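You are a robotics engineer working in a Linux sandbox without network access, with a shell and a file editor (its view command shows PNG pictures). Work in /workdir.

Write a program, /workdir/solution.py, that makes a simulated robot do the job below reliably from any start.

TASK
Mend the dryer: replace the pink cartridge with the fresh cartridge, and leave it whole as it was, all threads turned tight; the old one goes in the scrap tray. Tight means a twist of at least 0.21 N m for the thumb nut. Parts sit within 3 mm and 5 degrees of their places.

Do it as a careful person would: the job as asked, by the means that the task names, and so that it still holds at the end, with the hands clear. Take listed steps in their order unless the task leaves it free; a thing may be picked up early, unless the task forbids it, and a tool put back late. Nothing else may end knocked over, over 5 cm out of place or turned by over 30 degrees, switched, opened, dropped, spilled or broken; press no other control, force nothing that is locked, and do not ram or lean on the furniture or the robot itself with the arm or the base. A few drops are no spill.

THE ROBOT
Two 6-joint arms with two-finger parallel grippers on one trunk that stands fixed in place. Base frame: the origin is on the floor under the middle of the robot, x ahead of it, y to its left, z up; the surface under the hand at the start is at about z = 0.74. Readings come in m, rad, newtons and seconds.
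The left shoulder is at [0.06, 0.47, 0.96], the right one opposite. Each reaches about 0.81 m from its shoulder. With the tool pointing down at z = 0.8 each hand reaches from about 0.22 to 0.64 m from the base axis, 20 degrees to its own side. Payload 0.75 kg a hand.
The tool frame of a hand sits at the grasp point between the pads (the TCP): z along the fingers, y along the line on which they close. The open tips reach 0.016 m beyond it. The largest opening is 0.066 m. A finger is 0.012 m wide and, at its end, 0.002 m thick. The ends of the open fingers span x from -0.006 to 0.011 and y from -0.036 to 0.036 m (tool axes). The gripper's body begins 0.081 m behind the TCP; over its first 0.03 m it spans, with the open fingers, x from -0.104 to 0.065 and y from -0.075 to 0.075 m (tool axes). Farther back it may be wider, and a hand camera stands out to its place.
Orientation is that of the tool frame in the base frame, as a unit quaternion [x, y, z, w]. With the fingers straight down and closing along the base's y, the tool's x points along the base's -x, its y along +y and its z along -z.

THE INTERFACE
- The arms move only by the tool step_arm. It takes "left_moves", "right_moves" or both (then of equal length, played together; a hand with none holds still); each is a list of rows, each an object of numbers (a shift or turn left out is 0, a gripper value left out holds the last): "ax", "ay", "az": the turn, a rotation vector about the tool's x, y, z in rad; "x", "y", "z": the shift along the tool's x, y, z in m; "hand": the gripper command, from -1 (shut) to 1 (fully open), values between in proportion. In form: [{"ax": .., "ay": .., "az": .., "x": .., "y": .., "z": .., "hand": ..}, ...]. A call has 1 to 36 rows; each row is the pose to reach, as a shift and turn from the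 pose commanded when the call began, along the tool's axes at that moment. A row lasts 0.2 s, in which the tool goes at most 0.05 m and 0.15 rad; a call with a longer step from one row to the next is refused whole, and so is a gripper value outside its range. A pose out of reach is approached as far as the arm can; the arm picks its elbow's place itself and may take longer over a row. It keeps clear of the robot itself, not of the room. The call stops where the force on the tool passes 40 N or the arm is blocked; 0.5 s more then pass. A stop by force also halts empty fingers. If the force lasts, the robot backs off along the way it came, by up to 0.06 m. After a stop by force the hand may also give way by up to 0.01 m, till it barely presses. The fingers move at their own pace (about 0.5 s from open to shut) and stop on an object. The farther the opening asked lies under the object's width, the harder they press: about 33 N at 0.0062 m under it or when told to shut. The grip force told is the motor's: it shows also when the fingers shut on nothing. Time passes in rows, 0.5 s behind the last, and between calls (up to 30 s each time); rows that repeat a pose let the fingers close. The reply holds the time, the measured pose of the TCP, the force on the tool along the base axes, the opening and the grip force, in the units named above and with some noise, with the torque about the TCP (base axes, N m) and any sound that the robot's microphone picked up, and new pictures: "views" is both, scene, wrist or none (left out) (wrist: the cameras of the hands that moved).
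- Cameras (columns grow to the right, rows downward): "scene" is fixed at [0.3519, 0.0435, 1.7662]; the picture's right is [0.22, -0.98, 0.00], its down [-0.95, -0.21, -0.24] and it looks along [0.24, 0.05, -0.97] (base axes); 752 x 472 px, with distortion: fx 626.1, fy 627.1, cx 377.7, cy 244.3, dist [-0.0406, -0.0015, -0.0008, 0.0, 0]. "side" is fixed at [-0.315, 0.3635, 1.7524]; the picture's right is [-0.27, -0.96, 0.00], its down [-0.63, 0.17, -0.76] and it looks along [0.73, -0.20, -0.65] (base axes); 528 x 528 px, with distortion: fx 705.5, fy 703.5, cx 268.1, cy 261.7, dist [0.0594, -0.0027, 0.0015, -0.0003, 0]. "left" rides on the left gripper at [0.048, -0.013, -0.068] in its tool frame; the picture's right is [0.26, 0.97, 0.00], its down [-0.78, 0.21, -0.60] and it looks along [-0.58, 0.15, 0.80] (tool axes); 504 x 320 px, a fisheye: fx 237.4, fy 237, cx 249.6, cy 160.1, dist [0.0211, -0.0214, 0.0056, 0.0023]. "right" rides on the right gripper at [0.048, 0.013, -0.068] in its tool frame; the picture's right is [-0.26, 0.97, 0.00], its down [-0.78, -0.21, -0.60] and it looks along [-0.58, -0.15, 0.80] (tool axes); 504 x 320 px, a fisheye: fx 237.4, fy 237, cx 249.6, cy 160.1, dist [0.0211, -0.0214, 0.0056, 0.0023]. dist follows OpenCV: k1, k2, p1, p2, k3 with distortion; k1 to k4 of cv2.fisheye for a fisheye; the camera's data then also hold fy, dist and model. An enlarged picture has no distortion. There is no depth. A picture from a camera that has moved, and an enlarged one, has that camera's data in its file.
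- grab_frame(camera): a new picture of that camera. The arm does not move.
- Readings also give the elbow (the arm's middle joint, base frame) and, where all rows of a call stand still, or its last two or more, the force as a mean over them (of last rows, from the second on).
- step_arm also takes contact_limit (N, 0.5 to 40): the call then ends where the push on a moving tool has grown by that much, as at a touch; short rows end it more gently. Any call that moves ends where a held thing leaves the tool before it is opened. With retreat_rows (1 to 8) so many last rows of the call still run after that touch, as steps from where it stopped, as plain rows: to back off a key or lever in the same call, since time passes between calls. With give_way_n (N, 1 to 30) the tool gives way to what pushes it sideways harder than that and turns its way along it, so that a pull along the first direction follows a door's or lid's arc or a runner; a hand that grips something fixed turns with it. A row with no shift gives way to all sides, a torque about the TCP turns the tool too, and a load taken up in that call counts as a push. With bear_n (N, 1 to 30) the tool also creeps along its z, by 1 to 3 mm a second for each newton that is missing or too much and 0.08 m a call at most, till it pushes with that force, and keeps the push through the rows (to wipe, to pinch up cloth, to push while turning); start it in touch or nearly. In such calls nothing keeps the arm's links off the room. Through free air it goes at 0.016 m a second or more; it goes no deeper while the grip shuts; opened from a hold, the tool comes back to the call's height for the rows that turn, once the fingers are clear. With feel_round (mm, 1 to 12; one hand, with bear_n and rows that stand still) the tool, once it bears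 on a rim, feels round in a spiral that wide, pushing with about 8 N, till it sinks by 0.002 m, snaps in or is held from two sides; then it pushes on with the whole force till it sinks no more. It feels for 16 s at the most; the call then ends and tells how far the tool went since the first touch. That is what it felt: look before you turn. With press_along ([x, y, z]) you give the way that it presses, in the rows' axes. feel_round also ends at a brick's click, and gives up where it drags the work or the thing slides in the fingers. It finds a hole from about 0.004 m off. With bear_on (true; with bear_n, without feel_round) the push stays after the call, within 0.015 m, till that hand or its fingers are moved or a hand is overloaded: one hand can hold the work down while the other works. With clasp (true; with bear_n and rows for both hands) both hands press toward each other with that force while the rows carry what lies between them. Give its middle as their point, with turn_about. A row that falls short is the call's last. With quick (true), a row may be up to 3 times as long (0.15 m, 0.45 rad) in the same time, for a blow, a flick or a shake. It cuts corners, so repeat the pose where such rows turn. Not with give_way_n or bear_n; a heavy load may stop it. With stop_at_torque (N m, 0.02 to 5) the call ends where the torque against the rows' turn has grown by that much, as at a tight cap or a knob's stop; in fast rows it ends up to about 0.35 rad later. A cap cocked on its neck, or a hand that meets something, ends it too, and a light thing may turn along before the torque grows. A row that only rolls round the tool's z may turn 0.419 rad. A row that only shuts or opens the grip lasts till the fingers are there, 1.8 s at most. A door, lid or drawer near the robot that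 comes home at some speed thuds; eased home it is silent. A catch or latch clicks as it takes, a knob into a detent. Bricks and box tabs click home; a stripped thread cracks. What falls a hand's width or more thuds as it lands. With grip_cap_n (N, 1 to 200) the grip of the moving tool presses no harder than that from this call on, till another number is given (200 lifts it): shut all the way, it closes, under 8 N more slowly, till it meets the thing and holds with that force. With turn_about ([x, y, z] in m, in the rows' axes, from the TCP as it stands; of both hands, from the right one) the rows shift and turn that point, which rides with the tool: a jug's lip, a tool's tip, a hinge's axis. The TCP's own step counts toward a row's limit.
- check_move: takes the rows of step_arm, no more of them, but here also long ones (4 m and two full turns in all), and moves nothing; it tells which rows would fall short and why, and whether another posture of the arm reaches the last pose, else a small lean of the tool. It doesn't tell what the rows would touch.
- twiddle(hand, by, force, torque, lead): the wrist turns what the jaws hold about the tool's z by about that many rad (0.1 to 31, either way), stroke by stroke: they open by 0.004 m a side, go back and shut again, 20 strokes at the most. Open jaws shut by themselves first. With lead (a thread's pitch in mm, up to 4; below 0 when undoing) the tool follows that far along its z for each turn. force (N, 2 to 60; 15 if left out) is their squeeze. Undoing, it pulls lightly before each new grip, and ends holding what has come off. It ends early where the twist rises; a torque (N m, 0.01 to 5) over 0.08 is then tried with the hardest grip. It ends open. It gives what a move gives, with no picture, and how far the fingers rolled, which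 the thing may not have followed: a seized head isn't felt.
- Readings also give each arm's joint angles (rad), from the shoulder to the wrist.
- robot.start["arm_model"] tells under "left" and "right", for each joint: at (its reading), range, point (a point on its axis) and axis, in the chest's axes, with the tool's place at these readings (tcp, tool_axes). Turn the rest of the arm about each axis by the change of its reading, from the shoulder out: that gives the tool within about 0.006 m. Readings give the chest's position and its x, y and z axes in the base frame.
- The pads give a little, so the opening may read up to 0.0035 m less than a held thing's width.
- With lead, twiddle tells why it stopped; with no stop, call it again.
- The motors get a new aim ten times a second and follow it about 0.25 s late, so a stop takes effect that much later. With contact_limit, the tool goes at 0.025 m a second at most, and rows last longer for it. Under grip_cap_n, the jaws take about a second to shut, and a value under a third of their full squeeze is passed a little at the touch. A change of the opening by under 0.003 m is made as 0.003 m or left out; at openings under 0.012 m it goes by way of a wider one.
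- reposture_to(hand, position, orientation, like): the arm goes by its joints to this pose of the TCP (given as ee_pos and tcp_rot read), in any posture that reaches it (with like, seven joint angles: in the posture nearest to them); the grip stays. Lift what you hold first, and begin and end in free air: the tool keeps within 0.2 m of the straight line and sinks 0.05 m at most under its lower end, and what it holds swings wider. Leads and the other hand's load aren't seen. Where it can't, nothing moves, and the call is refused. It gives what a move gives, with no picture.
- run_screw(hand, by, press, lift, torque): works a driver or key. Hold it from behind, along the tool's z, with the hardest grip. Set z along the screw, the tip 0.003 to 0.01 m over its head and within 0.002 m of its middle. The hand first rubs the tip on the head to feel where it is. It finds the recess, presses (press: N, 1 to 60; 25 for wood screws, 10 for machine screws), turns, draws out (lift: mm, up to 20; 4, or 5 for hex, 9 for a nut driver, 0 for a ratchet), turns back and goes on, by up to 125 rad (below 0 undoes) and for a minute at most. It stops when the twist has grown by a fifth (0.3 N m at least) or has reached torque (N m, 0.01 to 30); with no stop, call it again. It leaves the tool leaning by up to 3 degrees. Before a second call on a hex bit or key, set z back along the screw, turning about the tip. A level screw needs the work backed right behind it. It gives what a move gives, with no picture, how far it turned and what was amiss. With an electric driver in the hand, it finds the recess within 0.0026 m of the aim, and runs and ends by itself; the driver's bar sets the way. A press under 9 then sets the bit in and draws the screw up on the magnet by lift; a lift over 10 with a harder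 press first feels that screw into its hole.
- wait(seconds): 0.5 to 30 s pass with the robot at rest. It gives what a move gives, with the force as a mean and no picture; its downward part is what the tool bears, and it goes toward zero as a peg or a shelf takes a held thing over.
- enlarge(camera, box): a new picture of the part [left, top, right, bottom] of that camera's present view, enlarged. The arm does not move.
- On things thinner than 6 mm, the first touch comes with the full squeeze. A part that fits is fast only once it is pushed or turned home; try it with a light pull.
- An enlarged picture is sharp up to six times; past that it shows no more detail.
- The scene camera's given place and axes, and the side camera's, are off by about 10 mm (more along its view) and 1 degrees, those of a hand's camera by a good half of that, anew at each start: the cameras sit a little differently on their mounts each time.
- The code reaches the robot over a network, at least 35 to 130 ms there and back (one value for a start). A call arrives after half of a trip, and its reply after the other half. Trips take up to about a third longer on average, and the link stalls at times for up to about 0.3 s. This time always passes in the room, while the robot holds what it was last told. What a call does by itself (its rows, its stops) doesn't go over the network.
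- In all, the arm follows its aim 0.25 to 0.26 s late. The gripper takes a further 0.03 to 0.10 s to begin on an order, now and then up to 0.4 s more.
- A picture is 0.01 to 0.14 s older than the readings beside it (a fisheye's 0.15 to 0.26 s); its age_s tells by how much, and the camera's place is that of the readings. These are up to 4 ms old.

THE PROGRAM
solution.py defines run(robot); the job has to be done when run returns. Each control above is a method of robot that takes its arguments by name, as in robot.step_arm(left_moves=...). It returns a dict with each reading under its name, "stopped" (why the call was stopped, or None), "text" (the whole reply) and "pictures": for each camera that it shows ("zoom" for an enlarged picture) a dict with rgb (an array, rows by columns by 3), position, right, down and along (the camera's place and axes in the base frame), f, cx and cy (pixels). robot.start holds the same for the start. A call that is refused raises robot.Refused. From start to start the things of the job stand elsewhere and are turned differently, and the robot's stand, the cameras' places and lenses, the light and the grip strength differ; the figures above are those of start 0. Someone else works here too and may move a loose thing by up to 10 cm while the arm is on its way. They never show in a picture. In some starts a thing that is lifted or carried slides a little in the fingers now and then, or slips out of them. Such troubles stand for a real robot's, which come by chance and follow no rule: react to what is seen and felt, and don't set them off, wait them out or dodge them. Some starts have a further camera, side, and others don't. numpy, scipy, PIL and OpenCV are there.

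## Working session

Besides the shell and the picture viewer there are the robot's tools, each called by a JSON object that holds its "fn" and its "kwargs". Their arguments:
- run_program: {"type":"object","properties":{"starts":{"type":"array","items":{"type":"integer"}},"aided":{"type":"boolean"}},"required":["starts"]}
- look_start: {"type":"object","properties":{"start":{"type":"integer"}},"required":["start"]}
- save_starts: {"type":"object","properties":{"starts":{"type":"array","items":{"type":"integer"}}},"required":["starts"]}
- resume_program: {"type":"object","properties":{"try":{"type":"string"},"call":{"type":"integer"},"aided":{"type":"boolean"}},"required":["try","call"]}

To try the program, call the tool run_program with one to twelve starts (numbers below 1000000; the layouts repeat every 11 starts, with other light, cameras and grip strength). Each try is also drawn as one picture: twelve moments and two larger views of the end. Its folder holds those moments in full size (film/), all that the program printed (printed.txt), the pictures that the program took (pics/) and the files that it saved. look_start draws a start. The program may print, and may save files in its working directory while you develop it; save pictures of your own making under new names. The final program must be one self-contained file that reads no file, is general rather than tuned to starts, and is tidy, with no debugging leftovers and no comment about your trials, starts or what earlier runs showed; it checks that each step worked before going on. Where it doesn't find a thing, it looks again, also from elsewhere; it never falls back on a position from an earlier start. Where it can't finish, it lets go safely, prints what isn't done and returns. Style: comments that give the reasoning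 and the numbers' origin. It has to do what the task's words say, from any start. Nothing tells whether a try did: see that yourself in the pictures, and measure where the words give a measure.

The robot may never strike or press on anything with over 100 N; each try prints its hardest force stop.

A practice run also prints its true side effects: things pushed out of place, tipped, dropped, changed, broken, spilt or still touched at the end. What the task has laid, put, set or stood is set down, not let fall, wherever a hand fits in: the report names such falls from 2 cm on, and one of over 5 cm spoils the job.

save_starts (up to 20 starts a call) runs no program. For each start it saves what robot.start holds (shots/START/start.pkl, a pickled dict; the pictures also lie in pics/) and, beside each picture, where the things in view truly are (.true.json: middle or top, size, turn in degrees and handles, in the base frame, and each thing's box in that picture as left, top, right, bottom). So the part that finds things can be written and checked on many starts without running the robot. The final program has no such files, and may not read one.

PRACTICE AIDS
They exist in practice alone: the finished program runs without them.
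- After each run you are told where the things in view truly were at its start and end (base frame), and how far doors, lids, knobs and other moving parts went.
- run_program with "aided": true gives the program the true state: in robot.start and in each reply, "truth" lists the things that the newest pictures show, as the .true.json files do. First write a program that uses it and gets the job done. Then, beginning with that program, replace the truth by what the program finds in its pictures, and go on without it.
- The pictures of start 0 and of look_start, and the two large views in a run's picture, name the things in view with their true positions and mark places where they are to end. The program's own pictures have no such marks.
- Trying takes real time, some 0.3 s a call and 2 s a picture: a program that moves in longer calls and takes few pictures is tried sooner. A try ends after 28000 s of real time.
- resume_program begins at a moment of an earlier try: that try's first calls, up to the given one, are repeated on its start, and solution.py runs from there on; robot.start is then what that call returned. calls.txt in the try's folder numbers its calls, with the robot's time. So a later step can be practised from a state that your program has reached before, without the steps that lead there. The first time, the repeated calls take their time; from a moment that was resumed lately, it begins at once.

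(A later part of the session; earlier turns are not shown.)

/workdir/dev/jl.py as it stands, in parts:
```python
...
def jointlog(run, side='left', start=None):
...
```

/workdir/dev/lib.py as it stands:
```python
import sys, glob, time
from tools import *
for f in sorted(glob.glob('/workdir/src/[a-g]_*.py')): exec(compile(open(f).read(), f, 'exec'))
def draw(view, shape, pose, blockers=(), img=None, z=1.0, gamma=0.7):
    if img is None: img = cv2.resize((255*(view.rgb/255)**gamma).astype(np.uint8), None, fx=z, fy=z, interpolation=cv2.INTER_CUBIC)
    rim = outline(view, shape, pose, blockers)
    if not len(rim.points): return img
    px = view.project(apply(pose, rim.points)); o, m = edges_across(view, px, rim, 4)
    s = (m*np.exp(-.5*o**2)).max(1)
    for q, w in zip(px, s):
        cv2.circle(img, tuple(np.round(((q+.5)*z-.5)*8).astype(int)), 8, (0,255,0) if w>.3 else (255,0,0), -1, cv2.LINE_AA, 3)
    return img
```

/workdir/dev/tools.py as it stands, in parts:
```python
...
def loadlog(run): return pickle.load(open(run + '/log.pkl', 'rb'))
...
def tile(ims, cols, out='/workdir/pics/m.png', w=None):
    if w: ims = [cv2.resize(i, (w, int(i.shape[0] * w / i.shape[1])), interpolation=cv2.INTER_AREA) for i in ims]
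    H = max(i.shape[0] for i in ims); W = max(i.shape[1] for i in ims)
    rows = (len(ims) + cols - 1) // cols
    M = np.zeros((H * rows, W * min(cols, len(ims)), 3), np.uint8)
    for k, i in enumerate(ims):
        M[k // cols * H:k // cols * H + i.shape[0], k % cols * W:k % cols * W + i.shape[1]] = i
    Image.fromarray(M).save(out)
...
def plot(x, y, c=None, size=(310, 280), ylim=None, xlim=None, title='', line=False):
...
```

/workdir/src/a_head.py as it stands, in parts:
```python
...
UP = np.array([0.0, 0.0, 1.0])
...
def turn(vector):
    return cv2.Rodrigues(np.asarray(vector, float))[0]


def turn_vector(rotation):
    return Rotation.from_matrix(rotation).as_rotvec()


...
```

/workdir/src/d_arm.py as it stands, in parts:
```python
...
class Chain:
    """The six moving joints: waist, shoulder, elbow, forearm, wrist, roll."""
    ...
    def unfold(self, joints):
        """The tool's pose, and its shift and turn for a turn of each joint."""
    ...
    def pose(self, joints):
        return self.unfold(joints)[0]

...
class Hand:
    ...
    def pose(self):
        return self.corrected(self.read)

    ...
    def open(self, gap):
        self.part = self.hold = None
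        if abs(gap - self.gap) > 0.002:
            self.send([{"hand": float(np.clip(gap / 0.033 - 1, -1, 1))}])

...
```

```bash
cd /workdir/dev && python3 jl.py 021_start6 203 209; echo;  python3 jl.py 021_start2 440 467; echo; python3 jl.py 021_start2 500 534
```

```text
203  9 dq  311.1  322.6 -738.2 -517.0  200.7 1244.0 | lag    1.9   -6.5   -3.4   -0.7   -7.1    7.6 | F  -11.6   13.0   -0.8
207  2 dq   -0.0   -1.4    2.4   -4.1   -9.1   10.1 | lag   -6.4  -38.6    6.3    7.8  -10.5    1.8 | F   11.1  -12.7   -3.1
208  3 dq   -5.6    3.7    0.2   15.7  -12.0   -6.1 | lag   -4.4  -41.7   27.7    0.2  -25.1   -0.7 | F   11.0  -13.8   -2.4
209  4 dq   -1.2  -17.7   -8.1    2.4   34.1   -1.6 | lag   -3.3  -41.7    4.1   -2.3  -12.7    1.0 | F    4.1   -5.7   -4.6
[-0.5 -0.2  1.8  0.   1.6 -0. ]

440  6 dq   79.2  -33.5   48.7   -5.7  -31.5   86.0 | lag    1.9  -40.6   27.7    3.3  -13.7    4.0 | F   14.8   -6.4   -0.5
441  2 dq   -0.2  -16.7   59.0    4.7  -39.2    0.2 | lag   -6.9  -31.4   13.4    6.6   -5.7    3.5 | F   14.5   -6.7   -0.7
442  2 dq   -4.7    3.5   -6.7    7.9   11.9   -0.3 | lag   -3.5   -6.3    6.7   -0.2   -9.4    3.8 | F  -11.1    5.2   -2.9
443  2 dq    1.3   14.9  -22.1   -8.2    6.8   -0.5 | lag    4.2  -16.6   23.3    1.5  -21.3   -4.3 | F  -16.5    7.8   -4.3
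444  2 dq    2.7   -5.9   16.9    0.3  -19.3    0.0 | lag    3.4  -39.8   26.2    3.2  -16.6   -6.2 | F   19.0   -8.0    0.6
445  2 dq   -1.4    1.5   -6.0    3.2    9.9    0.9 | lag   -4.3  -46.6   33.6    2.4  -20.6   -7.2 | F   11.6   -6.2   -3.3
446  2 dq    0.1  -10.4    8.5   -1.6   -5.9   -0.0 | lag   -4.4  -40.5   27.8    4.0  -14.6   -7.2 | F   17.7   -9.5    1.3
447  2 dq   -0.2    1.0    0.6    0.8    2.4   -2.1 | lag    4.9  -12.9   22.0    1.1  -11.4   -5.0 | F    6.0   -1.9    1.9
450  2 dq   -1.8    2.0    2.3    2.5    7.5    2.2 | lag   -3.9   -7.9    7.9    1.0   -9.0    3.2 | F  -14.8    7.2   -4.0
451  2 dq    1.2    5.0  -11.6   -5.1    1.5   -0.7 | lag    4.0  -11.8   13.1    0.8  -14.6    5.9 | F  -15.5    7.7   -3.5
452  2 dq    1.8   -0.4    0.7   -0.4   -2.3    1.8 | lag    2.1  -40.8   18.6    3.1  -17.4    5.8 | F    2.3   -0.2   -3.9
453  2 dq   -1.3   -9.1    5.3    2.1  -15.1    0.9 | lag   -5.6  -34.9   17.1    2.4   -5.0    4.9 | F   19.0   -9.3    0.3
454  2 dq   -1.1   -0.2   -0.0    0.9   14.4    1.2 | lag   -5.6   -5.8   17.3    2.8   -9.3   -5.4 | F   -1.8   -0.4    0.6
455  2 dq    0.2    7.7   -4.7   -0.4   -5.0   -0.0 | lag   -5.7   -8.6   21.9    3.2   -8.3   -7.5 | F    0.9   -1.3    2.6
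456  2 dq   -0.6    9.8   -3.1    2.5   15.2   -0.3 | lag   -5.1  -18.4   25.0    0.7  -18.0   -9.4 | F  -15.9    7.5   -3.5
457  2 dq   -0.2   -3.2   -1.7   -0.9   -9.1   -0.3 | lag   -5.1  -44.3   33.4    1.7  -21.0  -11.4 | F   15.2   -8.4   -1.3
460  2 dq   -0.4  -13.2   26.0   -0.2  -22.9   -7.6 | lag   -4.6  -36.0   23.1    1.9  -10.3   -8.0 | F   18.7   -8.6   -0.2
461  2 dq    0.7   -0.9    5.5   -1.9   -4.3    2.4 | lag   -5.2   -5.9   17.0    6.6  -10.3   -1.7 | F    4.3   -1.2    1.9
462  2 dq   -1.0    3.7    9.7    7.1   -8.7   -1.6 | lag   -4.2   -9.1   19.4   -0.5   -9.8   -0.4 | F   -0.3   -0.5   -0.2
463  2 dq    0.2    0.5    4.4    0.0   -4.9   -0.1 | lag   -4.3   -4.1   11.7   -0.5   -2.9   -0.3 | F   -3.0    0.2    1.2
464  2 dq    1.0   10.5   -7.7   -3.8    8.2    1.2 | lag   -7.2  -10.9   19.5    3.3  -11.2   -1.6 | F  -13.9    5.5   -2.8
465  2 dq   -1.1   -1.5    3.1    0.8   -7.8    0.6 | lag   -6.2  -37.3   29.6    2.7  -18.6   -2.2 | F    9.3   -4.2   -1.3
466  2 dq    0.0   -0.0   -0.3   -0.0    0.3    0.0 | lag   -6.2  -36.9   34.1    2.7  -23.5   -2.2 | F    2.3   -1.6   -2.6
467  2 dq    0.0   -0.0   -0.3   -0.0    0.3    0.0 | lag   -6.1  -36.4   38.6    2.7  -28.5   -2.2 | F    8.5   -4.3    0.1
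[-0.5 -0.2  1.7  0.   1.6 -0. ]

501  2 dq   -1.7    0.8  -16.3    7.7   14.1   -6.5 | lag   -5.6  -14.6   20.5    4.4  -19.7   -6.6 | F  -15.4    6.9   -3.9
502  2 dq   -0.6   -2.0    6.0    1.5  -16.4   -1.1 | lag    3.5  -12.6   21.2   -2.3  -13.2    3.6 | F    0.7   -1.2    0.7
503  2 dq   -0.1    1.4    7.8   -3.4    3.6    5.5 | lag    5.3  -13.9   17.9   -4.0  -13.6    5.5 | F   -7.4    4.2   -1.6
504  2 dq    4.5   -1.9    3.2   -5.9  -10.4    2.1 | lag    2.6  -12.1    8.9    0.8   -1.2    5.8 | F    9.1   -2.9    2.8
505  2 dq    0.4    0.5  -10.3   -1.4   22.4    1.1 | lag   -6.9  -12.7   13.6    4.8  -14.3   -4.4 | F  -16.0    6.8   -3.7
506  2 dq   -1.5    0.0    0.1    4.1  -19.3   -1.9 | lag   -7.9  -12.5   18.3    5.1   -7.9   -4.2 | F    2.3   -0.5    0.5
507  2 dq   -2.2    0.8    4.3    1.6    2.8   -0.3 | lag   -7.0  -13.3   18.4    3.5   -4.4   -5.6 | F    7.9   -3.7    1.4
508  2 dq   -0.9   -0.1    0.3   -0.8    6.1   -0.7 | lag    3.0  -13.2   18.1    1.1   -6.4   -4.8 | F    0.7   -0.7   -0.9
511  2 dq    1.2    2.4   -7.6   -0.3   13.4    1.7 | lag    1.8  -15.7   21.3    1.4  -22.5   -6.5 | F  -15.9    7.0   -4.1
512  2 dq   -0.3   -0.8    2.8    1.0  -16.5   -2.7 | lag    2.1  -14.7   23.2    0.4  -16.9   -3.8 | F   -1.9    0.3   -0.9
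513  2 dq   -0.0    1.4   -1.0   -2.0    0.0   -0.1 | lag    2.0  -44.9   29.1    2.4  -15.5    4.3 | F   10.6   -4.2   -2.2
514  2 dq    0.3   -9.1    9.7    3.5   -3.4    0.3 | lag    1.8  -37.1   21.5    0.7   -7.9    5.4 | F   14.2   -6.2   -0.8
515  2 dq    0.1    1.2   -2.2   -1.0    5.1    8.5 | lag    1.7   -9.7   19.3    1.7   -9.5   -1.7 | F   -2.7    2.8    0.0
516  2 dq    0.2   12.6  -11.1    2.8   12.2   -1.4 | lag    1.5  -16.9   27.2    0.3  -21.8   -9.3 | F  -16.5    7.6   -3.7
517  2 dq    0.3   -0.3    0.2   -0.7  -11.8  -10.3 | lag    1.1  -46.0   35.1   -1.4  -21.3   -4.7 | F   10.2   -4.3   -2.1
518  2 dq    0.1  -11.7   12.2   -5.0   -5.7    3.8 | lag    1.0  -41.1   30.3    1.1  -15.4    0.6 | F   15.9   -7.5   -0.7
521  2 dq    0.2   -1.9    2.7    2.8    2.7    0.3 | lag    0.8  -10.2   21.3    1.2  -10.7    0.2 | F    3.9   -2.5    2.1
522  2 dq   -0.2    5.5    0.6   -0.8    0.3   -0.4 | lag    1.0   -8.8   13.3   -0.0   -7.6    0.7 | F  -12.3    5.7   -2.3
523  2 dq    0.2   11.2  -22.5   -0.7   17.5    2.9 | lag    0.8  -18.9   28.4    0.6  -22.4   -2.2 | F  -17.2    7.1   -2.7
524  2 dq   -0.2   -4.7    4.5   -0.5  -11.9   -2.5 | lag    1.0  -43.3   35.7    1.3  -22.2    0.2 | F   18.7   -7.5   -0.1
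525  2 dq   -0.7   -6.6   11.0    1.5   -6.7   -0.9 | lag    1.7  -41.4   33.8    2.2  -17.4    1.1 | F   19.0   -8.4    0.9
526  2 dq    0.5   -2.8   11.8    2.8   -5.4    0.2 | lag    1.3   -9.3   21.4    1.8   -8.3    0.9 | F   -4.6    1.7    0.0
527  2 dq    0.2    4.6   -3.7    0.5   11.1    2.4 | lag    1.1  -10.8   14.6   -0.7  -11.7   -1.6 | F  -13.1    6.3   -1.9
528  2 dq   -3.3    3.2  -17.9   -1.3    8.9   -0.3 | lag   -4.3  -43.2   25.6   -0.8  -23.6   -1.4 | F   -2.8    0.7   -5.1
531  2 dq    1.5   -8.3   11.9   -5.7  -20.7   -7.5 | lag    3.4  -36.3   22.8    2.7  -13.0   -3.6 | F   19.5   -8.8    0.3
532  3 dq   -0.0    8.5    3.7    2.8   11.7    0.0 | lag    3.4  -14.8   23.5    1.8  -23.7    5.0 | F  -15.9    6.9   -4.1
533  2 dq    1.4   -4.6    8.5   -0.3  -26.4    6.4 | lag    3.5  -39.4   29.8    2.0  -19.0    3.2 | F   17.8   -7.1   -0.3
534  2 dq    0.2   -1.6    2.6   -0.4   -3.0    0.1 | lag    3.3  -37.6   33.1    2.5  -22.3   -6.3 | F   17.2   -7.8    1.8
[-0.5 -0.2  1.7  0.   1.6 -0. ]
```

```bash
cd /workdir/dev && cat > t30.py <<'E'
from lib import *
import matplotlib
E
python3 -c "import matplotlib; print(matplotlib.__version__)"; cat tools.py; python3 - <<'E'
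import pickle
log=pickle.load(open('/workdir/runs/021_start2/log.pkl','rb'))
for e in log[500:510]:
    r=e['rep']; print(e['n'],e['name'],r.get('clock'),r.get('left_joint angles'),r.get('left_ee_pos'),r.get('left_tcp_rot'),[ [round(v*1e3,1) for v in x.values()] for x in e['kw'].get('left_moves',[])][:1])
print(log[505]['rep']['text'])
E
```

```text
import numpy as np, json, pickle, cv2, glob, os
from PIL import Image
np.set_printoptions(precision=4, suppress=True, linewidth=170)
def loadpic(path):
    d = json.load(open(path[:-4] + '.json'))
    for k in ('position', 'right', 'down', 'along', 'dist'):
        if k in d: d[k] = np.array(d[k], float)
    d['rgb'] = np.array(Image.open(path).convert('RGB'))
    return d
def loadlog(run): return pickle.load(open(run + '/log.pkl', 'rb'))
def back(p, uv, z):
    d = p['along'] + p['right'] * (uv[0] - p['cx']) / p['f'] + p['down'] * (uv[1] - p['cy']) / p['f']
    return p['position'] + d * (z - p['position'][2]) / d[2]
def tile(ims, cols, out='/workdir/pics/m.png', w=None):
    if w: ims = [cv2.resize(i, (w, int(i.shape[0] * w / i.shape[1])), interpolation=cv2.INTER_AREA) for i in ims]
    H = max(i.shape[0] for i in ims); W = max(i.shape[1] for i in ims)
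    rows = (len(ims) + cols - 1) // cols
    M = np.zeros((H * rows, W * min(cols, len(ims)), 3), np.uint8)
    for k, i in enumerate(ims):
        M[k // cols * H:k // cols * H + i.shape[0], k % cols * W:k % cols * W + i.shape[1]] = i
    Image.fromarray(M).save(out)
def zooms(run):
    log = loadlog(run); fs = sorted(glob.glob(run + '/pics/*_zoom.png'), key=lambda f: int(os.path.basename(f).split('_')[0]))
    es = [e for e in log if e['name'] == 'enlarge']
    return list(zip(es, fs[len(fs) - len(es):]))
def plot(x, y, c=None, size=(310, 280), ylim=None, xlim=None, title='', line=False):
    x, y = np.asarray(x, float), np.asarray(y, float); W, H = size; im = np.full((H, W, 3), 255, np.uint8)
    xl = xlim or (x.min(), x.max() + 1e-9); yl = ylim or (y.min(), y.max() + 1e-9)
    px = lambda v: 38 + (v - xl[0]) / (xl[1] - xl[0]) * (W - 46); py = lambda v: H - 18 - (v - yl[0]) / (yl[1] - yl[0]) * (H - 34)
    def ticks(a, b):
        s = 10 ** np.floor(np.log10((b - a) / 3)); s *= [k for k in (1, 2, 5, 10) if (b - a) / (s * k) < 8][0]; return np.arange(np.ceil(a / s), np.floor(b / s) + 1) * s
    for t in ticks(*xl): cv2.line(im, (int(px(t)), 14), (int(px(t)), H - 18), (220,) * 3); cv2.putText(im, '%g' % round(t, 4), (int(px(t)) - 10, H - 4), 0, .35, (0, 0, 0))
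    for t in ticks(*yl): cv2.line(im, (38, int(py(t))), (W - 8, int(py(t))), (220,) * 3); cv2.putText(im, '%g' % round(t, 4), (1, int(py(t)) + 4), 0, .35, (0, 0, 0))
    for k, (a, b) in enumerate(zip(px(x), py(y))):
        col = (0, 0, 0) if c is None else tuple(int(v) for v in c[k]); cv2.circle(im, (int(a), int(b)), 2, col, -1)
        if line and k: cv2.line(im, (int(px(x[k - 1])), int(py(y[k - 1]))), (int(a), int(b)), col)
    cv2.putText(im, title, (40, 11), 0, .4, (0, 0, 0)); return im
500 enlarge None None None None []
501 step_arm 668.8 [0.428, 0.815, 0.0, 0.74, 0.058, 1.62, -0.028] [0.5579, 0.2302, 0.9281] [0.226, 0.974, -0.025, -0.022] [[-0.9, -0.8, -1.5, 3.5, -3.1, 2.1]]
502 step_arm 669.8 [0.428, 0.815, 0.0, 0.742, 0.058, 1.607, -0.028] [0.5599, 0.2293, 0.9274] [0.226, 0.974, -0.027, -0.016] [[-0.7, -3.5, 2.3, -5.4, -2.6, -1.2]]
503 step_arm 670.7 [0.428, 0.815, 0.0, 0.752, 0.054, 1.607, -0.023] [0.5581, 0.2309, 0.9243] [0.223, 0.974, -0.024, -0.022] [[1.5, 0.0, 1.4, -4.9, 7.9, -6.0]]
504 step_arm 671.7 [0.433, 0.815, 0.0, 0.752, 0.051, 1.6, -0.019] [0.5589, 0.2291, 0.9243] [0.224, 0.974, -0.022, -0.017] [[-0.7, -0.8, -1.8, -1.2, -3.9, -0.4]]
505 step_arm 672.6 [0.433, 0.815, 0.0, 0.742, 0.049, 1.623, -0.019] [0.5567, 0.2302, 0.9272] [0.224, 0.974, -0.02, -0.023] [[0.8, 4.4, -2.0, 2.9, 3.1, 0.4]]
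506 step_arm 673.6 [0.431, 0.815, 0.0, 0.742, 0.052, 1.604, -0.019] [0.5602, 0.2286, 0.9271] [0.224, 0.974, -0.024, -0.014] [[-1.7, 0.6, 1.4, 4.2, -8.2, -0.9]]
507 step_arm 674.5 [0.428, 0.815, 0.0, 0.747, 0.056, 1.606, -0.021] [0.5593, 0.23, 0.9254] [0.223, 0.974, -0.024, -0.018] [[2.1, 0.7, 1.3, 0.3, 10.7, 0.1]]
508 step_arm 675.5 [0.428, 0.815, 0.0, 0.749, 0.054, 1.613, -0.021] [0.5584, 0.2311, 0.9254] [0.223, 0.974, -0.023, -0.021] [[0.8, -4.4, 0.3, -3.3, 4.7, 8.9]]
509 wait 676.6 [0.429, 0.815, 0.0, 0.749, 0.054, 1.614, -0.021] [0.5579, 0.2308, 0.9253] [0.223, 0.974, -0.023, -0.022] []
clock: 672.6
left_ee_pos: [0.5567, 0.2302, 0.9272]
left_tcp_rot: [0.224, 0.974, -0.02, -0.023]
left_ft_force: [-16.0, 6.8, -3.7]
left_ft_torque: [-0.08, -0.07, 0.07]
left_finger_gap: 0.0254
left_gripper_force: 30.2
left_joint angles: [0.433, 0.815, 0.0, 0.742, 0.049, 1.623, -0.019]
left_elbow: [0.295, 0.3609, 1.122]
right_ee_pos: [0.3167, -0.3365, 1.0753]
right_tcp_rot: [-0.246, 0.969, 0.02, 0.013]
right_ft_force: [0.5, 0.1, -0.3]
right_ft_torque: [-0.01, 0.01, 0.02]
right_finger_gap: 0.0657
right_gripper_force: 0.1
right_joint angles: [0.456, -0.251, 0.0, 1.791, 0.035, 1.571, -0.044]
right_elbow: [0.0448, -0.4769, 1.265]
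left joints allow a turn about the tool's z of: [2.967, -2.967]
chest position: [-0.0001, -0.0001, 0.96]
chest axes: [[1.0, 0.0, 0.0], [0.0, 1.0, 0.0], [0.0, 0.0, 1.0]]Traceback (most recent call last):
  File "<string>", line 1, in <module>
    import matplotlib; print(matplotlib.__version__)
    ^^^^^^^^^^^^^^^^^
ModuleNotFoundError: No module named 'matplotlib'
```

```bash
cd /workdir/dev && cat > t30.py <<'E'
from jl import *
np.set_printoptions(precision=2,suppress=True,linewidth=200)
D={}
for run in ['021_start%d'%k for k in (0,1,2,4,5,6)]:
    log=loadlog('/workdir/runs/'+run); C=Chain(log[0]['rep'],'left')
    def rq(r):
        q=np.array(r['left_joint angles'])[C.used]; P,S=C.unfold(q); return q+np.linalg.pinv(S[:3])@(np.array(r['left_ee_pos'])-P[:3,3])
    _,out=jointlog(run); rows=[]
    for a,b in zip(out,out[1:]):
        dc=b['path'][-1]-b['path'][0]; dq=rq(b['rep'])-rq(a['rep'])
        rows.append(dict(n=b['n'],dc=dc,dq=dq,lag0=b['path'][0]-rq(a['rep']),lag=b['path'][-1]-rq(b['rep']),nr=len(b['rows']),q=rq(b['rep']),F=b['rep']['left_ft_force'],T=b['rep']['left_ft_torque'],gap=b['rep']['left_finger_gap']))
    D[run]=rows
pickle.dump(D,open('joints.pkl','wb'))
ims=[]
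for run,rows in D.items():
    R=[r for r in rows if abs(r['dc']).max()<0.06 and r['nr']<=3 and abs(r['dc']).max()>1e-4]
    for j in (1,2,4,0,3):
        ims.append(plot([r['dc'][j]*1e3 for r in R],[r['dq'][j]*1e3 for r in R],xlim=(-45,45),ylim=(-40,40),title='%s j%d'%(run,j),size=(300,240)))
tile(ims,5)
E
python3 t30.py
```

```text
(no output)
```

View /workdir/pics/m.png

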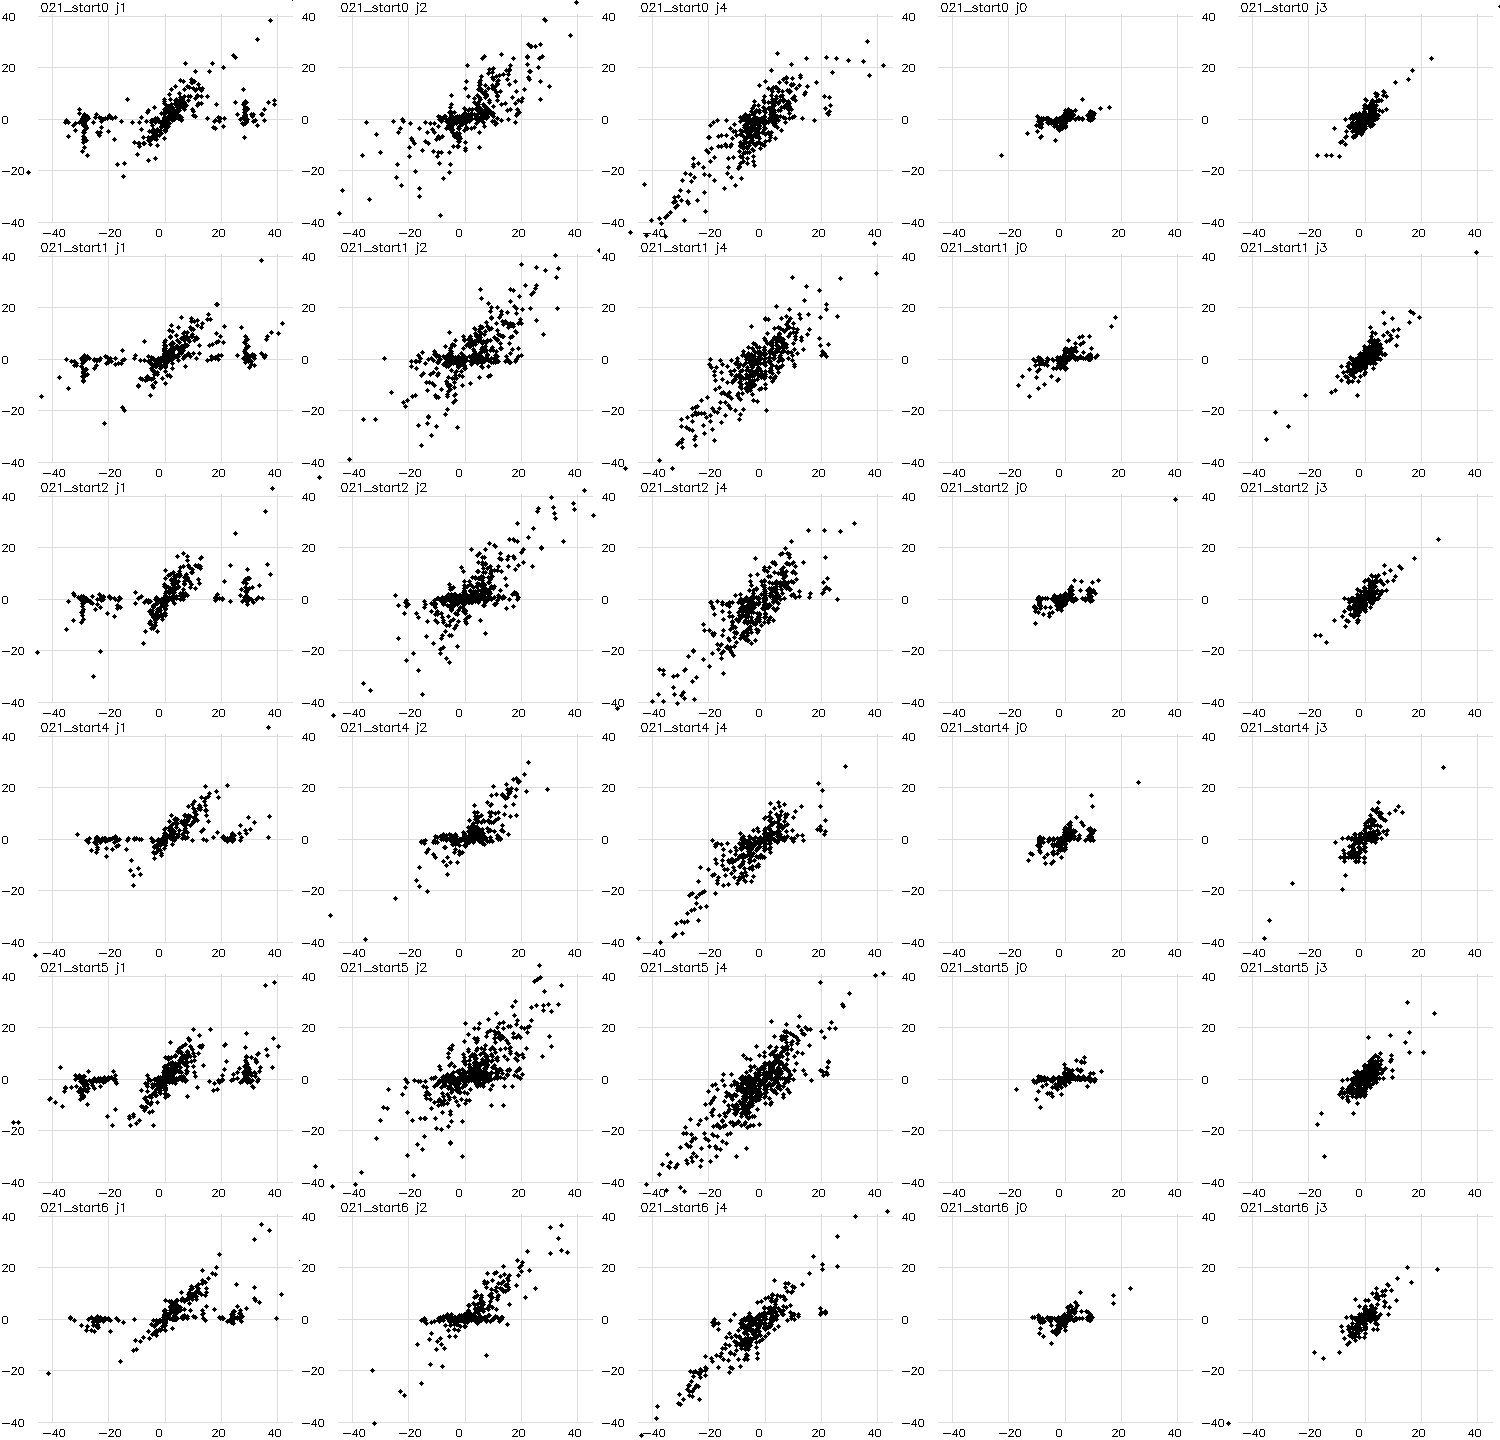

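```bash
cd /workdir/dev && cat > t31.py <<'E'
from jl import *
np.set_printoptions(precision=2,suppress=True,linewidth=200)
D=pickle.load(open('joints.pkl','rb'))
run='021_start2'; rows=D[run]; log=loadlog('/workdir/runs/'+run); C=Chain(log[0]['rep'],'left')
f=lambda v,k=1:' '.join('%6.*f'%(k,x) for x in v)
for r in rows:
    P,S=C.unfold(r['q']); r['tau']=-S.T@np.r_[r['F'],r['T']]
    if 500<=r['n']<=530: print(r['n'],'dc',f(r['dc']*1e3),'| dq',f(r['dq']*1e3),'| lag',f(r['lag']*1e3),'| tau',f(r['tau'],2))
R=[r for r in rows if 440<=r['n']<=580]
ims=[plot([r['lag'][j]*1e3 for r in R],[r['tau'][j] for r in R],title='tau vs lag j%d'%j,size=(400,300)) for j in range(6)]
ims+=[plot([r['dq'][j]*1e3 for r in R],[r['tau'][j] for r in R],xlim=(-25,25),title='tau vs dq j%d'%j,size=(400,300)) for j in range(6)]
tile(ims,3)
E
python3 t31.py
```

```text
501 dc   -0.0    1.7   -8.3    3.7    3.6   -1.6 | dq   -2.0    0.4  -15.5    8.6   13.4   -9.0 | lag   -5.5  -13.0   17.5    4.2  -17.0   -5.6 | tau  -0.16  -2.61  -4.34   0.10  -3.26  -0.10
502 dc    8.5   -0.0    6.7   -5.2   -9.9    9.1 | dq   -0.0    0.0    2.0   -0.0  -13.0    0.0 | lag    3.0  -13.0   22.1   -1.0  -14.0    3.6 | tau  -0.52   0.38   0.38  -0.21   0.17   0.09
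503 dc    1.8    0.1    4.4   -5.0    3.2    7.5 | dq    0.1   -0.2   10.8   -4.0    1.0    5.0 | lag    4.7  -12.7   15.8   -2.1  -11.8    6.0 | tau   0.22  -1.09  -2.05   0.11  -1.59   0.11
504 dc    1.7   -0.1   -5.8   -1.1    2.0    2.4 | dq    3.6    0.0   -0.3   -3.5   -7.3    4.0 | lag    2.7  -12.9   10.3    0.3   -2.5    4.4 | tau   0.63   1.79   2.61   0.17   1.78   0.11
505 dc   -9.1   -0.1   -5.6    2.6    9.3   -9.1 | dq    0.5    0.5  -10.3   -1.8   22.4   -0.0 | lag   -6.9  -13.4   15.0    4.8  -15.5   -4.7 | tau  -0.39  -2.51  -4.38  -0.11  -3.34  -0.06
506 dc   -2.5    0.1    4.8    4.3  -12.9   -1.7 | dq   -1.2    0.1   -0.1    3.3  -19.1   -0.0 | lag   -8.2  -13.4   19.8    5.8   -9.2   -6.4 | tau   0.25   0.25   0.50   0.15   0.35   0.04
507 dc   -1.3    0.1    4.4    0.0    6.3   -1.7 | dq   -3.0    0.4    5.2    4.0    2.0   -2.0 | lag   -6.4  -13.7   19.0    1.9   -5.0   -6.1 | tau   0.16   1.08   2.13   0.06   1.74  -0.11
508 dc    9.1   -0.0    0.0   -3.1    4.2    0.1 | dq   -0.4   -0.4    0.7   -2.1    5.8    0.0 | lag    3.1  -13.3   18.4    0.8   -6.6   -6.0 | tau  -0.10  -0.35   0.03  -0.12   0.31  -0.07
511 dc   -0.0   -0.1   -4.4    0.0   -2.8    0.0 | dq    1.1    0.1   -3.4   -0.0    9.7    0.0 | lag    2.0  -13.5   17.4    0.8  -19.0   -6.0 | tau  -0.24  -2.73  -4.48  -0.05  -3.31  -0.07
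512 dc    0.0    0.2    4.7    0.0  -10.9    0.0 | dq    0.1    1.4   -1.2    0.1  -13.0   -2.0 | lag    1.9  -14.8   23.3    0.8  -17.0   -4.0 | tau  -0.20  -0.65  -0.72  -0.04  -0.45  -0.12
513 dc   -0.1  -28.7    4.9    0.0    1.5    8.0 | dq    0.0   -0.0    1.6   -2.0   -2.3    0.0 | lag    1.9  -43.5   26.6    2.8  -13.2    4.0 | tau   0.35  -0.70   1.71   0.06   2.40   0.10
514 dc   -0.0   -1.3    2.1    1.8    4.2    1.4 | dq    0.7   -6.8    5.4    2.3    0.4   -0.0 | lag    1.1  -38.0   23.2    2.4   -9.3    5.4 | tau   0.28   0.16   2.91   0.15   3.20   0.04
515 dc    0.0   28.6   -4.5    0.0    3.4    1.4 | dq    0.4   -0.0    0.0   -1.9    3.1    7.0 | lag    0.8   -9.3   18.7    4.3   -9.0   -0.2 | tau   0.65  -0.18  -0.77   0.20  -0.79   0.10
516 dc    0.0    5.4   -3.2    1.4   -0.1   -9.0 | dq   -0.2   12.2  -10.3    3.9   11.5    0.0 | lag    1.0  -16.1   25.8    1.8  -20.6   -9.3 | tau  -0.04  -2.59  -4.54   0.05  -3.48  -0.13
517 dc   -0.1  -29.3    8.1   -2.4  -11.3   -5.6 | dq    0.0    0.2   -0.7    0.0  -11.0  -10.0 | lag    0.9  -45.7   34.6   -0.6  -20.9   -4.9 | tau   0.42  -0.88   1.44   0.13   2.11  -0.12
518 dc   -0.0   -6.8    7.4   -2.5    0.2    9.1 | dq   -0.2  -12.5   13.7   -4.1   -7.0    5.0 | lag    1.1  -40.0   28.3    0.9  -13.7   -0.8 | tau   0.07   0.14   3.20  -0.08   3.46  -0.00
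521 dc    0.0   29.0   -6.3    2.9    7.5   -0.0 | dq   -0.2   -1.1    1.3    3.9    3.9    0.0 | lag    1.3   -9.9   20.7   -0.1  -10.2   -0.9 | tau  -0.32   1.21   1.42  -0.09   0.80   0.00
522 dc    0.0    6.9   -7.4   -2.0    3.3    0.0 | dq    0.2    5.8   -0.0   -1.9    0.7   -0.0 | lag    1.1   -8.8   13.3   -0.2   -7.6   -0.8 | tau  -0.18  -1.64  -3.25  -0.03  -2.58   0.08
523 dc    0.0    1.1   -7.5    0.0    2.7   -0.0 | dq   -0.0    9.2  -18.7   -0.0   14.2    0.0 | lag    1.1  -16.9   24.6   -0.2  -19.1   -0.8 | tau  -0.64  -2.02  -4.29  -0.17  -3.56   0.06
524 dc   -0.0  -29.1   11.8    0.1  -11.7   -0.0 | dq    0.3   -3.1    1.4   -1.9   -9.2   -0.0 | lag    0.8  -42.9   34.9    1.8  -21.5   -0.9 | tau   0.69   0.56   3.82   0.18   3.94   0.06
525 dc   -0.0   -4.6    9.1    2.4   -1.9   -0.0 | dq   -0.1   -6.0    9.8   -0.0   -5.7    0.0 | lag    0.9  -41.6   34.2    4.3  -17.8   -0.9 | tau   0.30   1.13   4.27  -0.03   4.07   0.07
526 dc    0.1   29.2   -0.6    2.3    3.6   -0.0 | dq    0.1   -2.3   10.8    4.0   -4.6   -0.0 | lag    0.9  -10.1   22.9    2.6   -9.6   -0.9 | tau  -0.30  -0.07  -0.87  -0.01  -0.88   0.04
527 dc   -0.0    3.1  -10.5   -2.0    7.8    0.0 | dq    0.3    4.5   -3.4    0.1   10.9   -0.0 | lag    0.6  -11.4   15.7    0.5  -12.7   -0.9 | tau  -0.08  -1.58  -3.44   0.07  -2.88   0.06
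528 dc   -8.7  -29.1   -6.9   -1.4   -3.1   -0.1 | dq   -3.7    0.4  -12.6   -0.2    4.1    0.0 | lag   -4.4  -40.9   21.4   -0.6  -19.9   -1.0 | tau  -0.33  -2.82  -1.96  -0.02  -0.44   0.01
```

```bash
cd /workdir/dev && cat > t32.py <<'E'
from jl import *
np.set_printoptions(precision=2,suppress=True,linewidth=200)
D=pickle.load(open('joints.pkl','rb'))
run='021_start2'; rows=D[run]; log=loadlog('/workdir/runs/'+run); C=Chain(log[0]['rep'],'left')
f=lambda v,k=1:' '.join('%6.*f'%(k,x) for x in v)
def d6(A,B,h):  # radial, tangential, up ; about radial, tangential, up
    R=turn(UP*-h); return np.r_[R@(A[:3,3]-B[:3,3]),R@turn_vector(A[:3,:3]@B[:3,:3].T)]*1e3
for r in rows:
    if 500<=r['n']<=560:
        q=r['q']; h=-q[0]; P=C.pose(q); P0=C.pose(q-r['dq']); K=C.pose(q+r['lag']); K0=C.pose(q+r['lag']-r['dc'])
        print(r['n'],'dc',f(d6(K,K0,h)[[0,2,4]]),'| d',f(d6(P,P0,h)[[0,2,4]]),'| lag',f(d6(K,P,h)[[0,2,4]]),'| F',f(turn(UP*-h)@r['F']),'| jl',f(r['lag'][[1,2,4]]*1e3),'| dq',f(r['dq'][[1,2,4]]*1e3))
E
python3 t32.py
```

```text
501 dc    0.9    1.6   -3.1 | d    0.4    4.5   -2.2 | lag    0.4    2.0  -12.8 | F  -16.9   -0.1   -3.9 | jl  -13.0   17.5  -17.0 | dq    0.4  -15.5   13.4
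502 dc    0.6   -2.1   -2.7 | d    2.2   -0.7  -10.9 | lag   -1.2    0.6   -4.7 | F    1.1   -0.8    0.7 | jl  -13.0   22.1  -14.0 | dq    0.0    2.0  -13.0
503 dc   -1.5   -1.4    8.1 | d   -2.3   -3.1   11.8 | lag   -0.4    2.3   -8.3 | F   -8.5    0.8   -1.6 | jl  -12.7   15.8  -11.8 | dq   -0.2   10.8    1.0
504 dc    0.7    1.8   -3.8 | d    1.5   -0.0   -7.4 | lag   -1.1    4.1   -4.8 | F    9.5    1.2    2.8 | jl  -12.9   10.3   -2.5 | dq    0.0   -0.3   -7.3
505 dc   -0.7    1.8    3.1 | d   -2.5    2.9   12.5 | lag    0.7    3.0  -14.2 | F  -17.4   -0.5   -3.7 | jl  -13.4   15.0  -15.5 | dq    0.5  -10.3   22.4
506 dc    1.6   -1.5   -8.1 | d    3.8   -0.1  -19.1 | lag   -1.5    1.6   -3.1 | F    2.3    0.5    0.5 | jl  -13.4   19.8   -9.2 | dq    0.1   -0.1  -19.1
507 dc   -2.1   -1.3   10.7 | d   -1.4   -1.7    7.5 | lag   -2.3    1.9    0.1 | F    8.7   -0.1    1.4 | jl  -13.7   19.0   -5.0 | dq    0.4    5.2    2.0
508 dc   -0.9    0.0    4.2 | d   -1.3    0.0    6.1 | lag   -1.9    1.9   -1.9 | F    0.9   -0.3   -0.9 | jl  -13.3   18.4   -6.6 | dq   -0.4    0.7    5.8
511 dc    1.4    1.3   -7.3 | d   -1.3    1.0    6.4 | lag    0.8    2.3  -15.5 | F  -17.4   -0.2   -4.1 | jl  -13.5   17.4  -19.0 | dq    0.1   -3.4    9.7
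512 dc    1.3   -1.5   -6.1 | d    2.8   -0.5  -12.8 | lag   -0.7    1.2   -8.7 | F   -1.9   -0.5   -0.9 | jl  -14.8   23.3  -17.0 | dq    1.4   -1.2  -13.0
513 dc   -0.5   14.4  -21.9 | d    0.1   -0.5   -0.7 | lag   -1.4   16.2  -29.8 | F   11.4    0.6   -2.2 | jl  -43.5   26.6  -13.2 | dq   -0.0    1.6   -2.3
514 dc   -1.2    0.1    5.0 | d   -0.9    2.2   -1.0 | lag   -1.7   14.1  -23.8 | F   15.5    0.3   -0.8 | jl  -38.0   23.2   -9.3 | dq   -6.8    5.4    0.4
515 dc   -0.5  -14.5   27.7 | d   -0.6    0.0    3.4 | lag   -1.6   -0.4    0.4 | F   -3.6    1.4    0.0 | jl   -9.3   18.7   -9.0 | dq   -0.0    0.0    3.1
516 dc    0.5   -2.0    1.6 | d   -0.7   -3.6   13.4 | lag   -0.5    1.2  -11.3 | F  -18.2    0.0   -3.7 | jl  -16.1   25.8  -20.6 | dq   12.2  -10.3   11.5
517 dc    1.5   13.8  -32.8 | d    2.3    0.0  -12.0 | lag   -1.3   14.9  -32.1 | F   11.1    0.3   -2.1 | jl  -45.7   34.6  -20.9 | dq    0.2   -0.7  -11.0
518 dc   -1.3    1.5    1.2 | d   -0.9    2.8   -5.5 | lag   -1.8   13.7  -25.4 | F   17.6   -0.2   -0.7 | jl  -40.0   28.3  -13.7 | dq  -12.5   13.7   -7.0
521 dc   -1.0  -14.1   30.1 | d   -1.0    0.3    4.1 | lag   -1.8   -0.7    0.6 | F    4.6   -0.7    2.1 | jl   -9.9   20.7  -10.2 | dq   -1.1    1.3    3.9
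522 dc    0.6   -1.6    2.8 | d   -0.3   -3.2    6.5 | lag   -0.8    0.9   -3.1 | F  -13.6    0.1   -2.3 | jl   -8.8   13.3   -7.6 | dq    5.8   -0.0    0.7
523 dc    0.9    1.6   -3.7 | d    0.5    0.5    4.6 | lag   -0.5    2.0  -11.4 | F  -18.6   -0.7   -2.7 | jl  -16.9   24.6  -19.1 | dq    9.2  -18.7   14.2
524 dc    0.8   12.6  -29.0 | d    1.7    1.2  -10.8 | lag   -1.3   13.4  -29.6 | F   20.1    1.0   -0.1 | jl  -42.9   34.9  -21.5 | dq   -3.1    1.4   -9.2
525 dc   -1.3   -0.1    2.6 | d   -0.6    0.4   -1.9 | lag   -2.0   12.8  -25.2 | F   20.8    0.3    0.9 | jl  -41.6   34.2  -17.8 | dq   -6.0    9.8   -5.7
526 dc   -1.5  -15.9   32.3 | d   -1.1   -1.9    4.0 | lag   -2.3   -1.2    3.1 | F   -4.9   -0.4    0.0 | jl  -10.1   22.9   -9.6 | dq   -2.3   10.8   -4.6
527 dc    0.4    1.4    0.4 | d   -1.7   -1.4   11.9 | lag   -0.2    1.6   -8.4 | F  -14.5    0.3   -1.9 | jl  -11.4   15.7  -12.7 | dq    4.5   -3.4   10.9
528 dc    2.8   18.1  -39.1 | d    1.7    3.5   -8.1 | lag    0.9   16.2  -39.4 | F   -2.8   -0.5   -5.1 | jl  -40.9   21.4  -19.9 | dq    0.4  -12.6    4.1
531 dc    0.2   -2.0   -2.9 | d    2.1    0.9  -15.5 | lag   -0.9   13.3  -26.8 | F   21.4    0.1    0.3 | jl  -36.3   22.9  -13.2 | dq   -5.9    7.6  -16.8
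532 dc   -1.9  -17.9   36.0 | d   -3.4   -5.7   23.3 | lag    0.5    1.1  -14.2 | F  -17.3   -0.3   -4.1 | jl  -14.2   22.4  -22.7 | dq    7.8    5.0   10.5
533 dc    2.3   11.7  -35.9 | d    3.7   -0.1  -20.6 | lag   -0.9   13.0  -29.5 | F   19.1    0.9   -0.3 | jl  -40.6   32.0  -21.0 | dq   -2.8    5.1  -23.4
534 dc    0.1   -1.9   -0.7 | d    0.1    0.1   -1.8 | lag   -1.0   11.0  -28.4 | F   18.9    0.1    1.8 | jl  -39.1   35.9  -24.9 | dq   -1.3    2.0   -2.5
535 dc   -2.4   -2.1   36.8 | d   -2.3    7.4   20.1 | lag   -1.1    1.5  -11.7 | F  -13.5   -0.4   -2.8 | jl  -21.2   34.6  -24.6 | dq   11.3  -45.3   54.1
536 dc    1.1    6.5  -25.9 | d    1.5   -6.0   -8.6 | lag   -1.4   13.9  -29.0 | F   20.8   -0.3   -0.2 | jl  -42.9   33.0  -18.4 | dq   -2.3   24.0  -30.4
537 dc   -0.5    2.9   -0.6 | d   -1.6    0.1    8.2 | lag   -0.3   16.8  -37.8 | F    2.2    0.2   -3.2 | jl  -46.4   29.8  -20.6 | dq    0.6   -1.4    9.3
538 dc    1.1    2.8   -8.1 | d    1.6    4.8  -15.3 | lag   -0.8   14.8  -30.6 | F   12.3   -0.6   -1.5 | jl  -40.9   26.4  -16.0 | dq   -9.0    0.5   -6.7
539 dc   -0.9  -14.9   29.9 | d   -1.0   -0.9    4.4 | lag   -0.7    0.8   -5.1 | F  -11.6   -0.0   -2.4 | jl  -11.1   18.0  -12.0 | dq   -0.7    4.3    0.8
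540 dc    0.6   -1.1    2.4 | d    0.0   -1.1    1.8 | lag   -0.2    0.8   -4.5 | F  -12.8   -0.8   -2.1 | jl   -6.9   10.3   -7.9 | dq    2.1   -0.2   -0.2
541 dc    0.6   -0.0    0.6 | d    0.1   -1.1    4.9 | lag    0.2    1.8   -8.8 | F  -18.4   -0.0   -4.1 | jl   -9.6   11.7  -10.8 | dq    7.0   -9.0    7.0
542 dc    0.3   14.4  -26.6 | d    1.5    2.4   -7.8 | lag   -1.0   13.9  -27.6 | F   17.2    0.6   -1.0 | jl  -38.9   25.7  -14.3 | dq    0.1   -8.5    0.5
543 dc   -1.1   -1.4    3.1 | d   -0.7   -0.8   -0.7 | lag   -1.4   13.3  -23.9 | F   20.0    0.3    0.3 | jl  -36.0   22.2   -9.5 | dq   -5.4   12.7   -7.9
546 dc   -0.7  -14.5   28.3 | d   -0.6   -0.8    2.0 | lag   -1.5   -0.4    2.5 | F    5.9   -0.3    2.0 | jl   -6.0   12.7   -3.8 | dq   -0.9    4.4   -1.3
547 dc    0.2    0.3    2.5 | d   -2.0   -1.4   13.3 | lag    0.7    1.3   -8.3 | F  -18.5    0.5   -4.9 | jl   -6.2    7.1   -9.3 | dq    3.9   -2.2   11.5
548 dc    2.2    1.7  -11.1 | d    1.9    1.0   -5.1 | lag    1.0    1.9  -14.2 | F  -17.9    0.3   -3.8 | jl  -12.0   15.8  -18.0 | dq    5.8  -14.2    3.3
549 dc    0.7   13.4  -29.0 | d    1.0   -0.9   -5.1 | lag    0.7   16.2  -38.1 | F    5.5   -0.2   -4.0 | jl  -41.0   21.9  -18.9 | dq   -0.6    4.0   -8.6
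550 dc   -0.8    1.5   -0.8 | d    0.8    2.8   -7.9 | lag   -0.8   14.9  -30.9 | F    4.8    0.2   -3.6 | jl  -41.4   27.0  -16.4 | dq   -5.0   -0.5   -2.6
551 dc   -1.3   -1.4    7.0 | d   -0.2    0.2    0.8 | lag   -2.0   13.3  -24.7 | F   17.8    0.4    0.8 | jl  -41.1   32.1  -15.1 | dq    0.0   -0.6    1.3
552 dc   -1.2   -1.6    6.6 | d   -1.4   -2.1    3.1 | lag   -1.8   13.8  -21.2 | F   15.8   -1.2   -0.1 | jl  -35.4   19.7   -4.7 | dq   -5.5   17.6   -9.0
553 dc   -0.5  -12.3   26.6 | d   -1.2    0.2    6.1 | lag   -1.1    1.3   -0.7 | F   -0.7   -0.3    0.0 | jl   -7.3    9.3   -2.0 | dq   -0.1   -0.4    6.6
556 dc    1.4    0.7   -4.2 | d   -0.4   -0.7    5.3 | lag    0.8    2.7  -10.1 | F  -18.8   -1.1   -2.9 | jl   -7.4    4.6   -6.7 | dq    4.0   -5.0    6.4
557 dc    1.8    1.4   -8.8 | d    1.6    1.5   -4.0 | lag    1.0    2.6  -14.9 | F  -17.0   -0.2   -3.1 | jl  -12.4   14.3  -16.5 | dq    5.0  -14.3    5.2
558 dc    0.6   12.9  -28.8 | d    1.7   -0.5  -12.5 | lag   -0.1   16.0  -31.1 | F    6.5    0.5   -2.1 | jl  -36.8   14.8   -9.0 | dq   -5.2   11.1  -18.3
559 dc   -0.8    1.5    3.6 | d   -0.9    0.3    4.0 | lag   -0.0   17.2  -31.6 | F    3.1    0.3   -5.1 | jl  -36.5   10.1   -5.2 | dq   -0.4   -0.1    4.5
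560 dc   -0.5    0.4    2.7 | d   -0.7    1.4    1.1 | lag    0.1   16.2  -30.0 | F    2.7    0.6   -4.7 | jl  -33.9    8.6   -4.9 | dq   -2.6    0.2    3.6
```

```bash
cd /workdir/dev && cat > t33.py <<'E'
from jl import *
from scipy.optimize import least_squares
np.set_printoptions(precision=2,suppress=True,linewidth=200)
D=pickle.load(open('joints.pkl','rb'))
run='021_start2'; rows=D[run]; log=loadlog('/workdir/runs/'+run); C=Chain(log[0]['rep'],'left')
bad=set(range(463,468))|set(range(484,490))|{533,534}
R=[r for r in rows if 441<=r['n']<=575 and r['n'] not in bad and r['nr']<=3]
J=[1,2,4]
lag=np.array([r['lag'][J] for r in R])*1e3; dq=np.array([r['dq'][J] for r in R])*1e3; dc=np.array([r['dc'][J] for r in R])*1e3; lag0=lag+dq-dc
# force reading against lag
F=np.array([np.r_[(turn(UP*r['q'][0])@r['F'])[[0,2]],(turn(UP*r['q'][0])@r['T'])[1]] for r in R])
A=np.c_[lag,np.ones(len(R))]; co=np.linalg.lstsq(A,F,rcond=None)[0]; print('F(lag)\n',co.T,'res',(F-A@co).std(0),'of',F.std(0))
P,S=C.unfold(R[0]['q']); h=turn(UP*R[0]['q'][0]); Sp=np.vstack([(h@S[:3])[[0,2]],(h@S[3:])[1]])[:,J]; print(Sp)
tau=-F@Sp; co=np.linalg.lstsq(A,tau,rcond=None)[0]; print('tau(lag)\n',co.T*1e3,'res',(tau-A@co).std(0),'of',tau.std(0))
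def sim(G,e0,lag0,dc):
    e=lag0-e0; q=np.zeros_like(e)
    for k in range(12):
        e=e+dc/12
        for it in range(12):
            for j in range(3):
                s=e@G[j]; m=(s-np.clip(s,-1,1))/G[j,j]; e[:,j]-=m; q[:,j]+=m
    return q
def res(x): return (sim(x[:9].reshape(3,3),x[9:],lag0,dc)-dq).ravel()
for G0 in (np.diag([1/14,1/3,1/1.]),np.array([[.1,.05,.02],[.2,.3,.2],[.2,.4,.6]])):
    s=least_squares(res,np.r_[G0.ravel(),lag.mean(0)],loss='soft_l1',max_nfev=60)
    print(s.x[:9].reshape(3,3),s.x[9:],'rms',res(s.x).reshape(-1,3).std(0),'of',dq.std(0)); print(np.linalg.inv(s.x[:9].reshape(3,3)))
E
python3 t33.py
```

```text
F(lag)
 [[ -0.59   1.15   1.91 -12.06]
 [  0.06   0.33   0.41  -1.52]
 [ -0.     0.01   0.01  -0.07]] res [5.07 1.18 0.08] of [13.13  2.17  0.09]
[[-0.03 -0.2  -0.2 ]
 [-0.55 -0.3   0.  ]
 [ 1.    1.    1.  ]]
tau(lag)
 [[   12.03   212.29   285.96 -1180.01]
 [  -99.57   318.39   495.44 -2781.19]
 [ -117.2    220.86   372.2  -2333.32]] res [0.75 1.26 0.96] of [1.42 2.94 2.56]
[[ 0.06  0.01  0.03]
 [ 0.01  0.16  0.13]
 [-0.02  0.01  0.45]] [-24.53  20.04 -13.02] rms [3.55 5.8  5.38] of [ 5.57 11.65 11.48]
[[16.41 -1.05 -0.79]
 [-1.69  6.29 -1.74]
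 [ 0.83 -0.19  2.21]]
[[ 0.06  0.05  0.06]
 [ 0.13  1.49  1.65]
 [-0.2   0.1   1.47]] [-25.45  21.13 -13.19] rms [3.58 6.38 5.6 ] of [ 5.57 11.65 11.48]
[[16.75 -0.58 -0.02]
 [-4.23  0.87 -0.81]
 [ 2.55 -0.14  0.73]]
scipy/optimize/_lsq/least_squares.py:235: RuntimeWarning: overflow encountered in square
  z = (f / f_scale) ** 2
```

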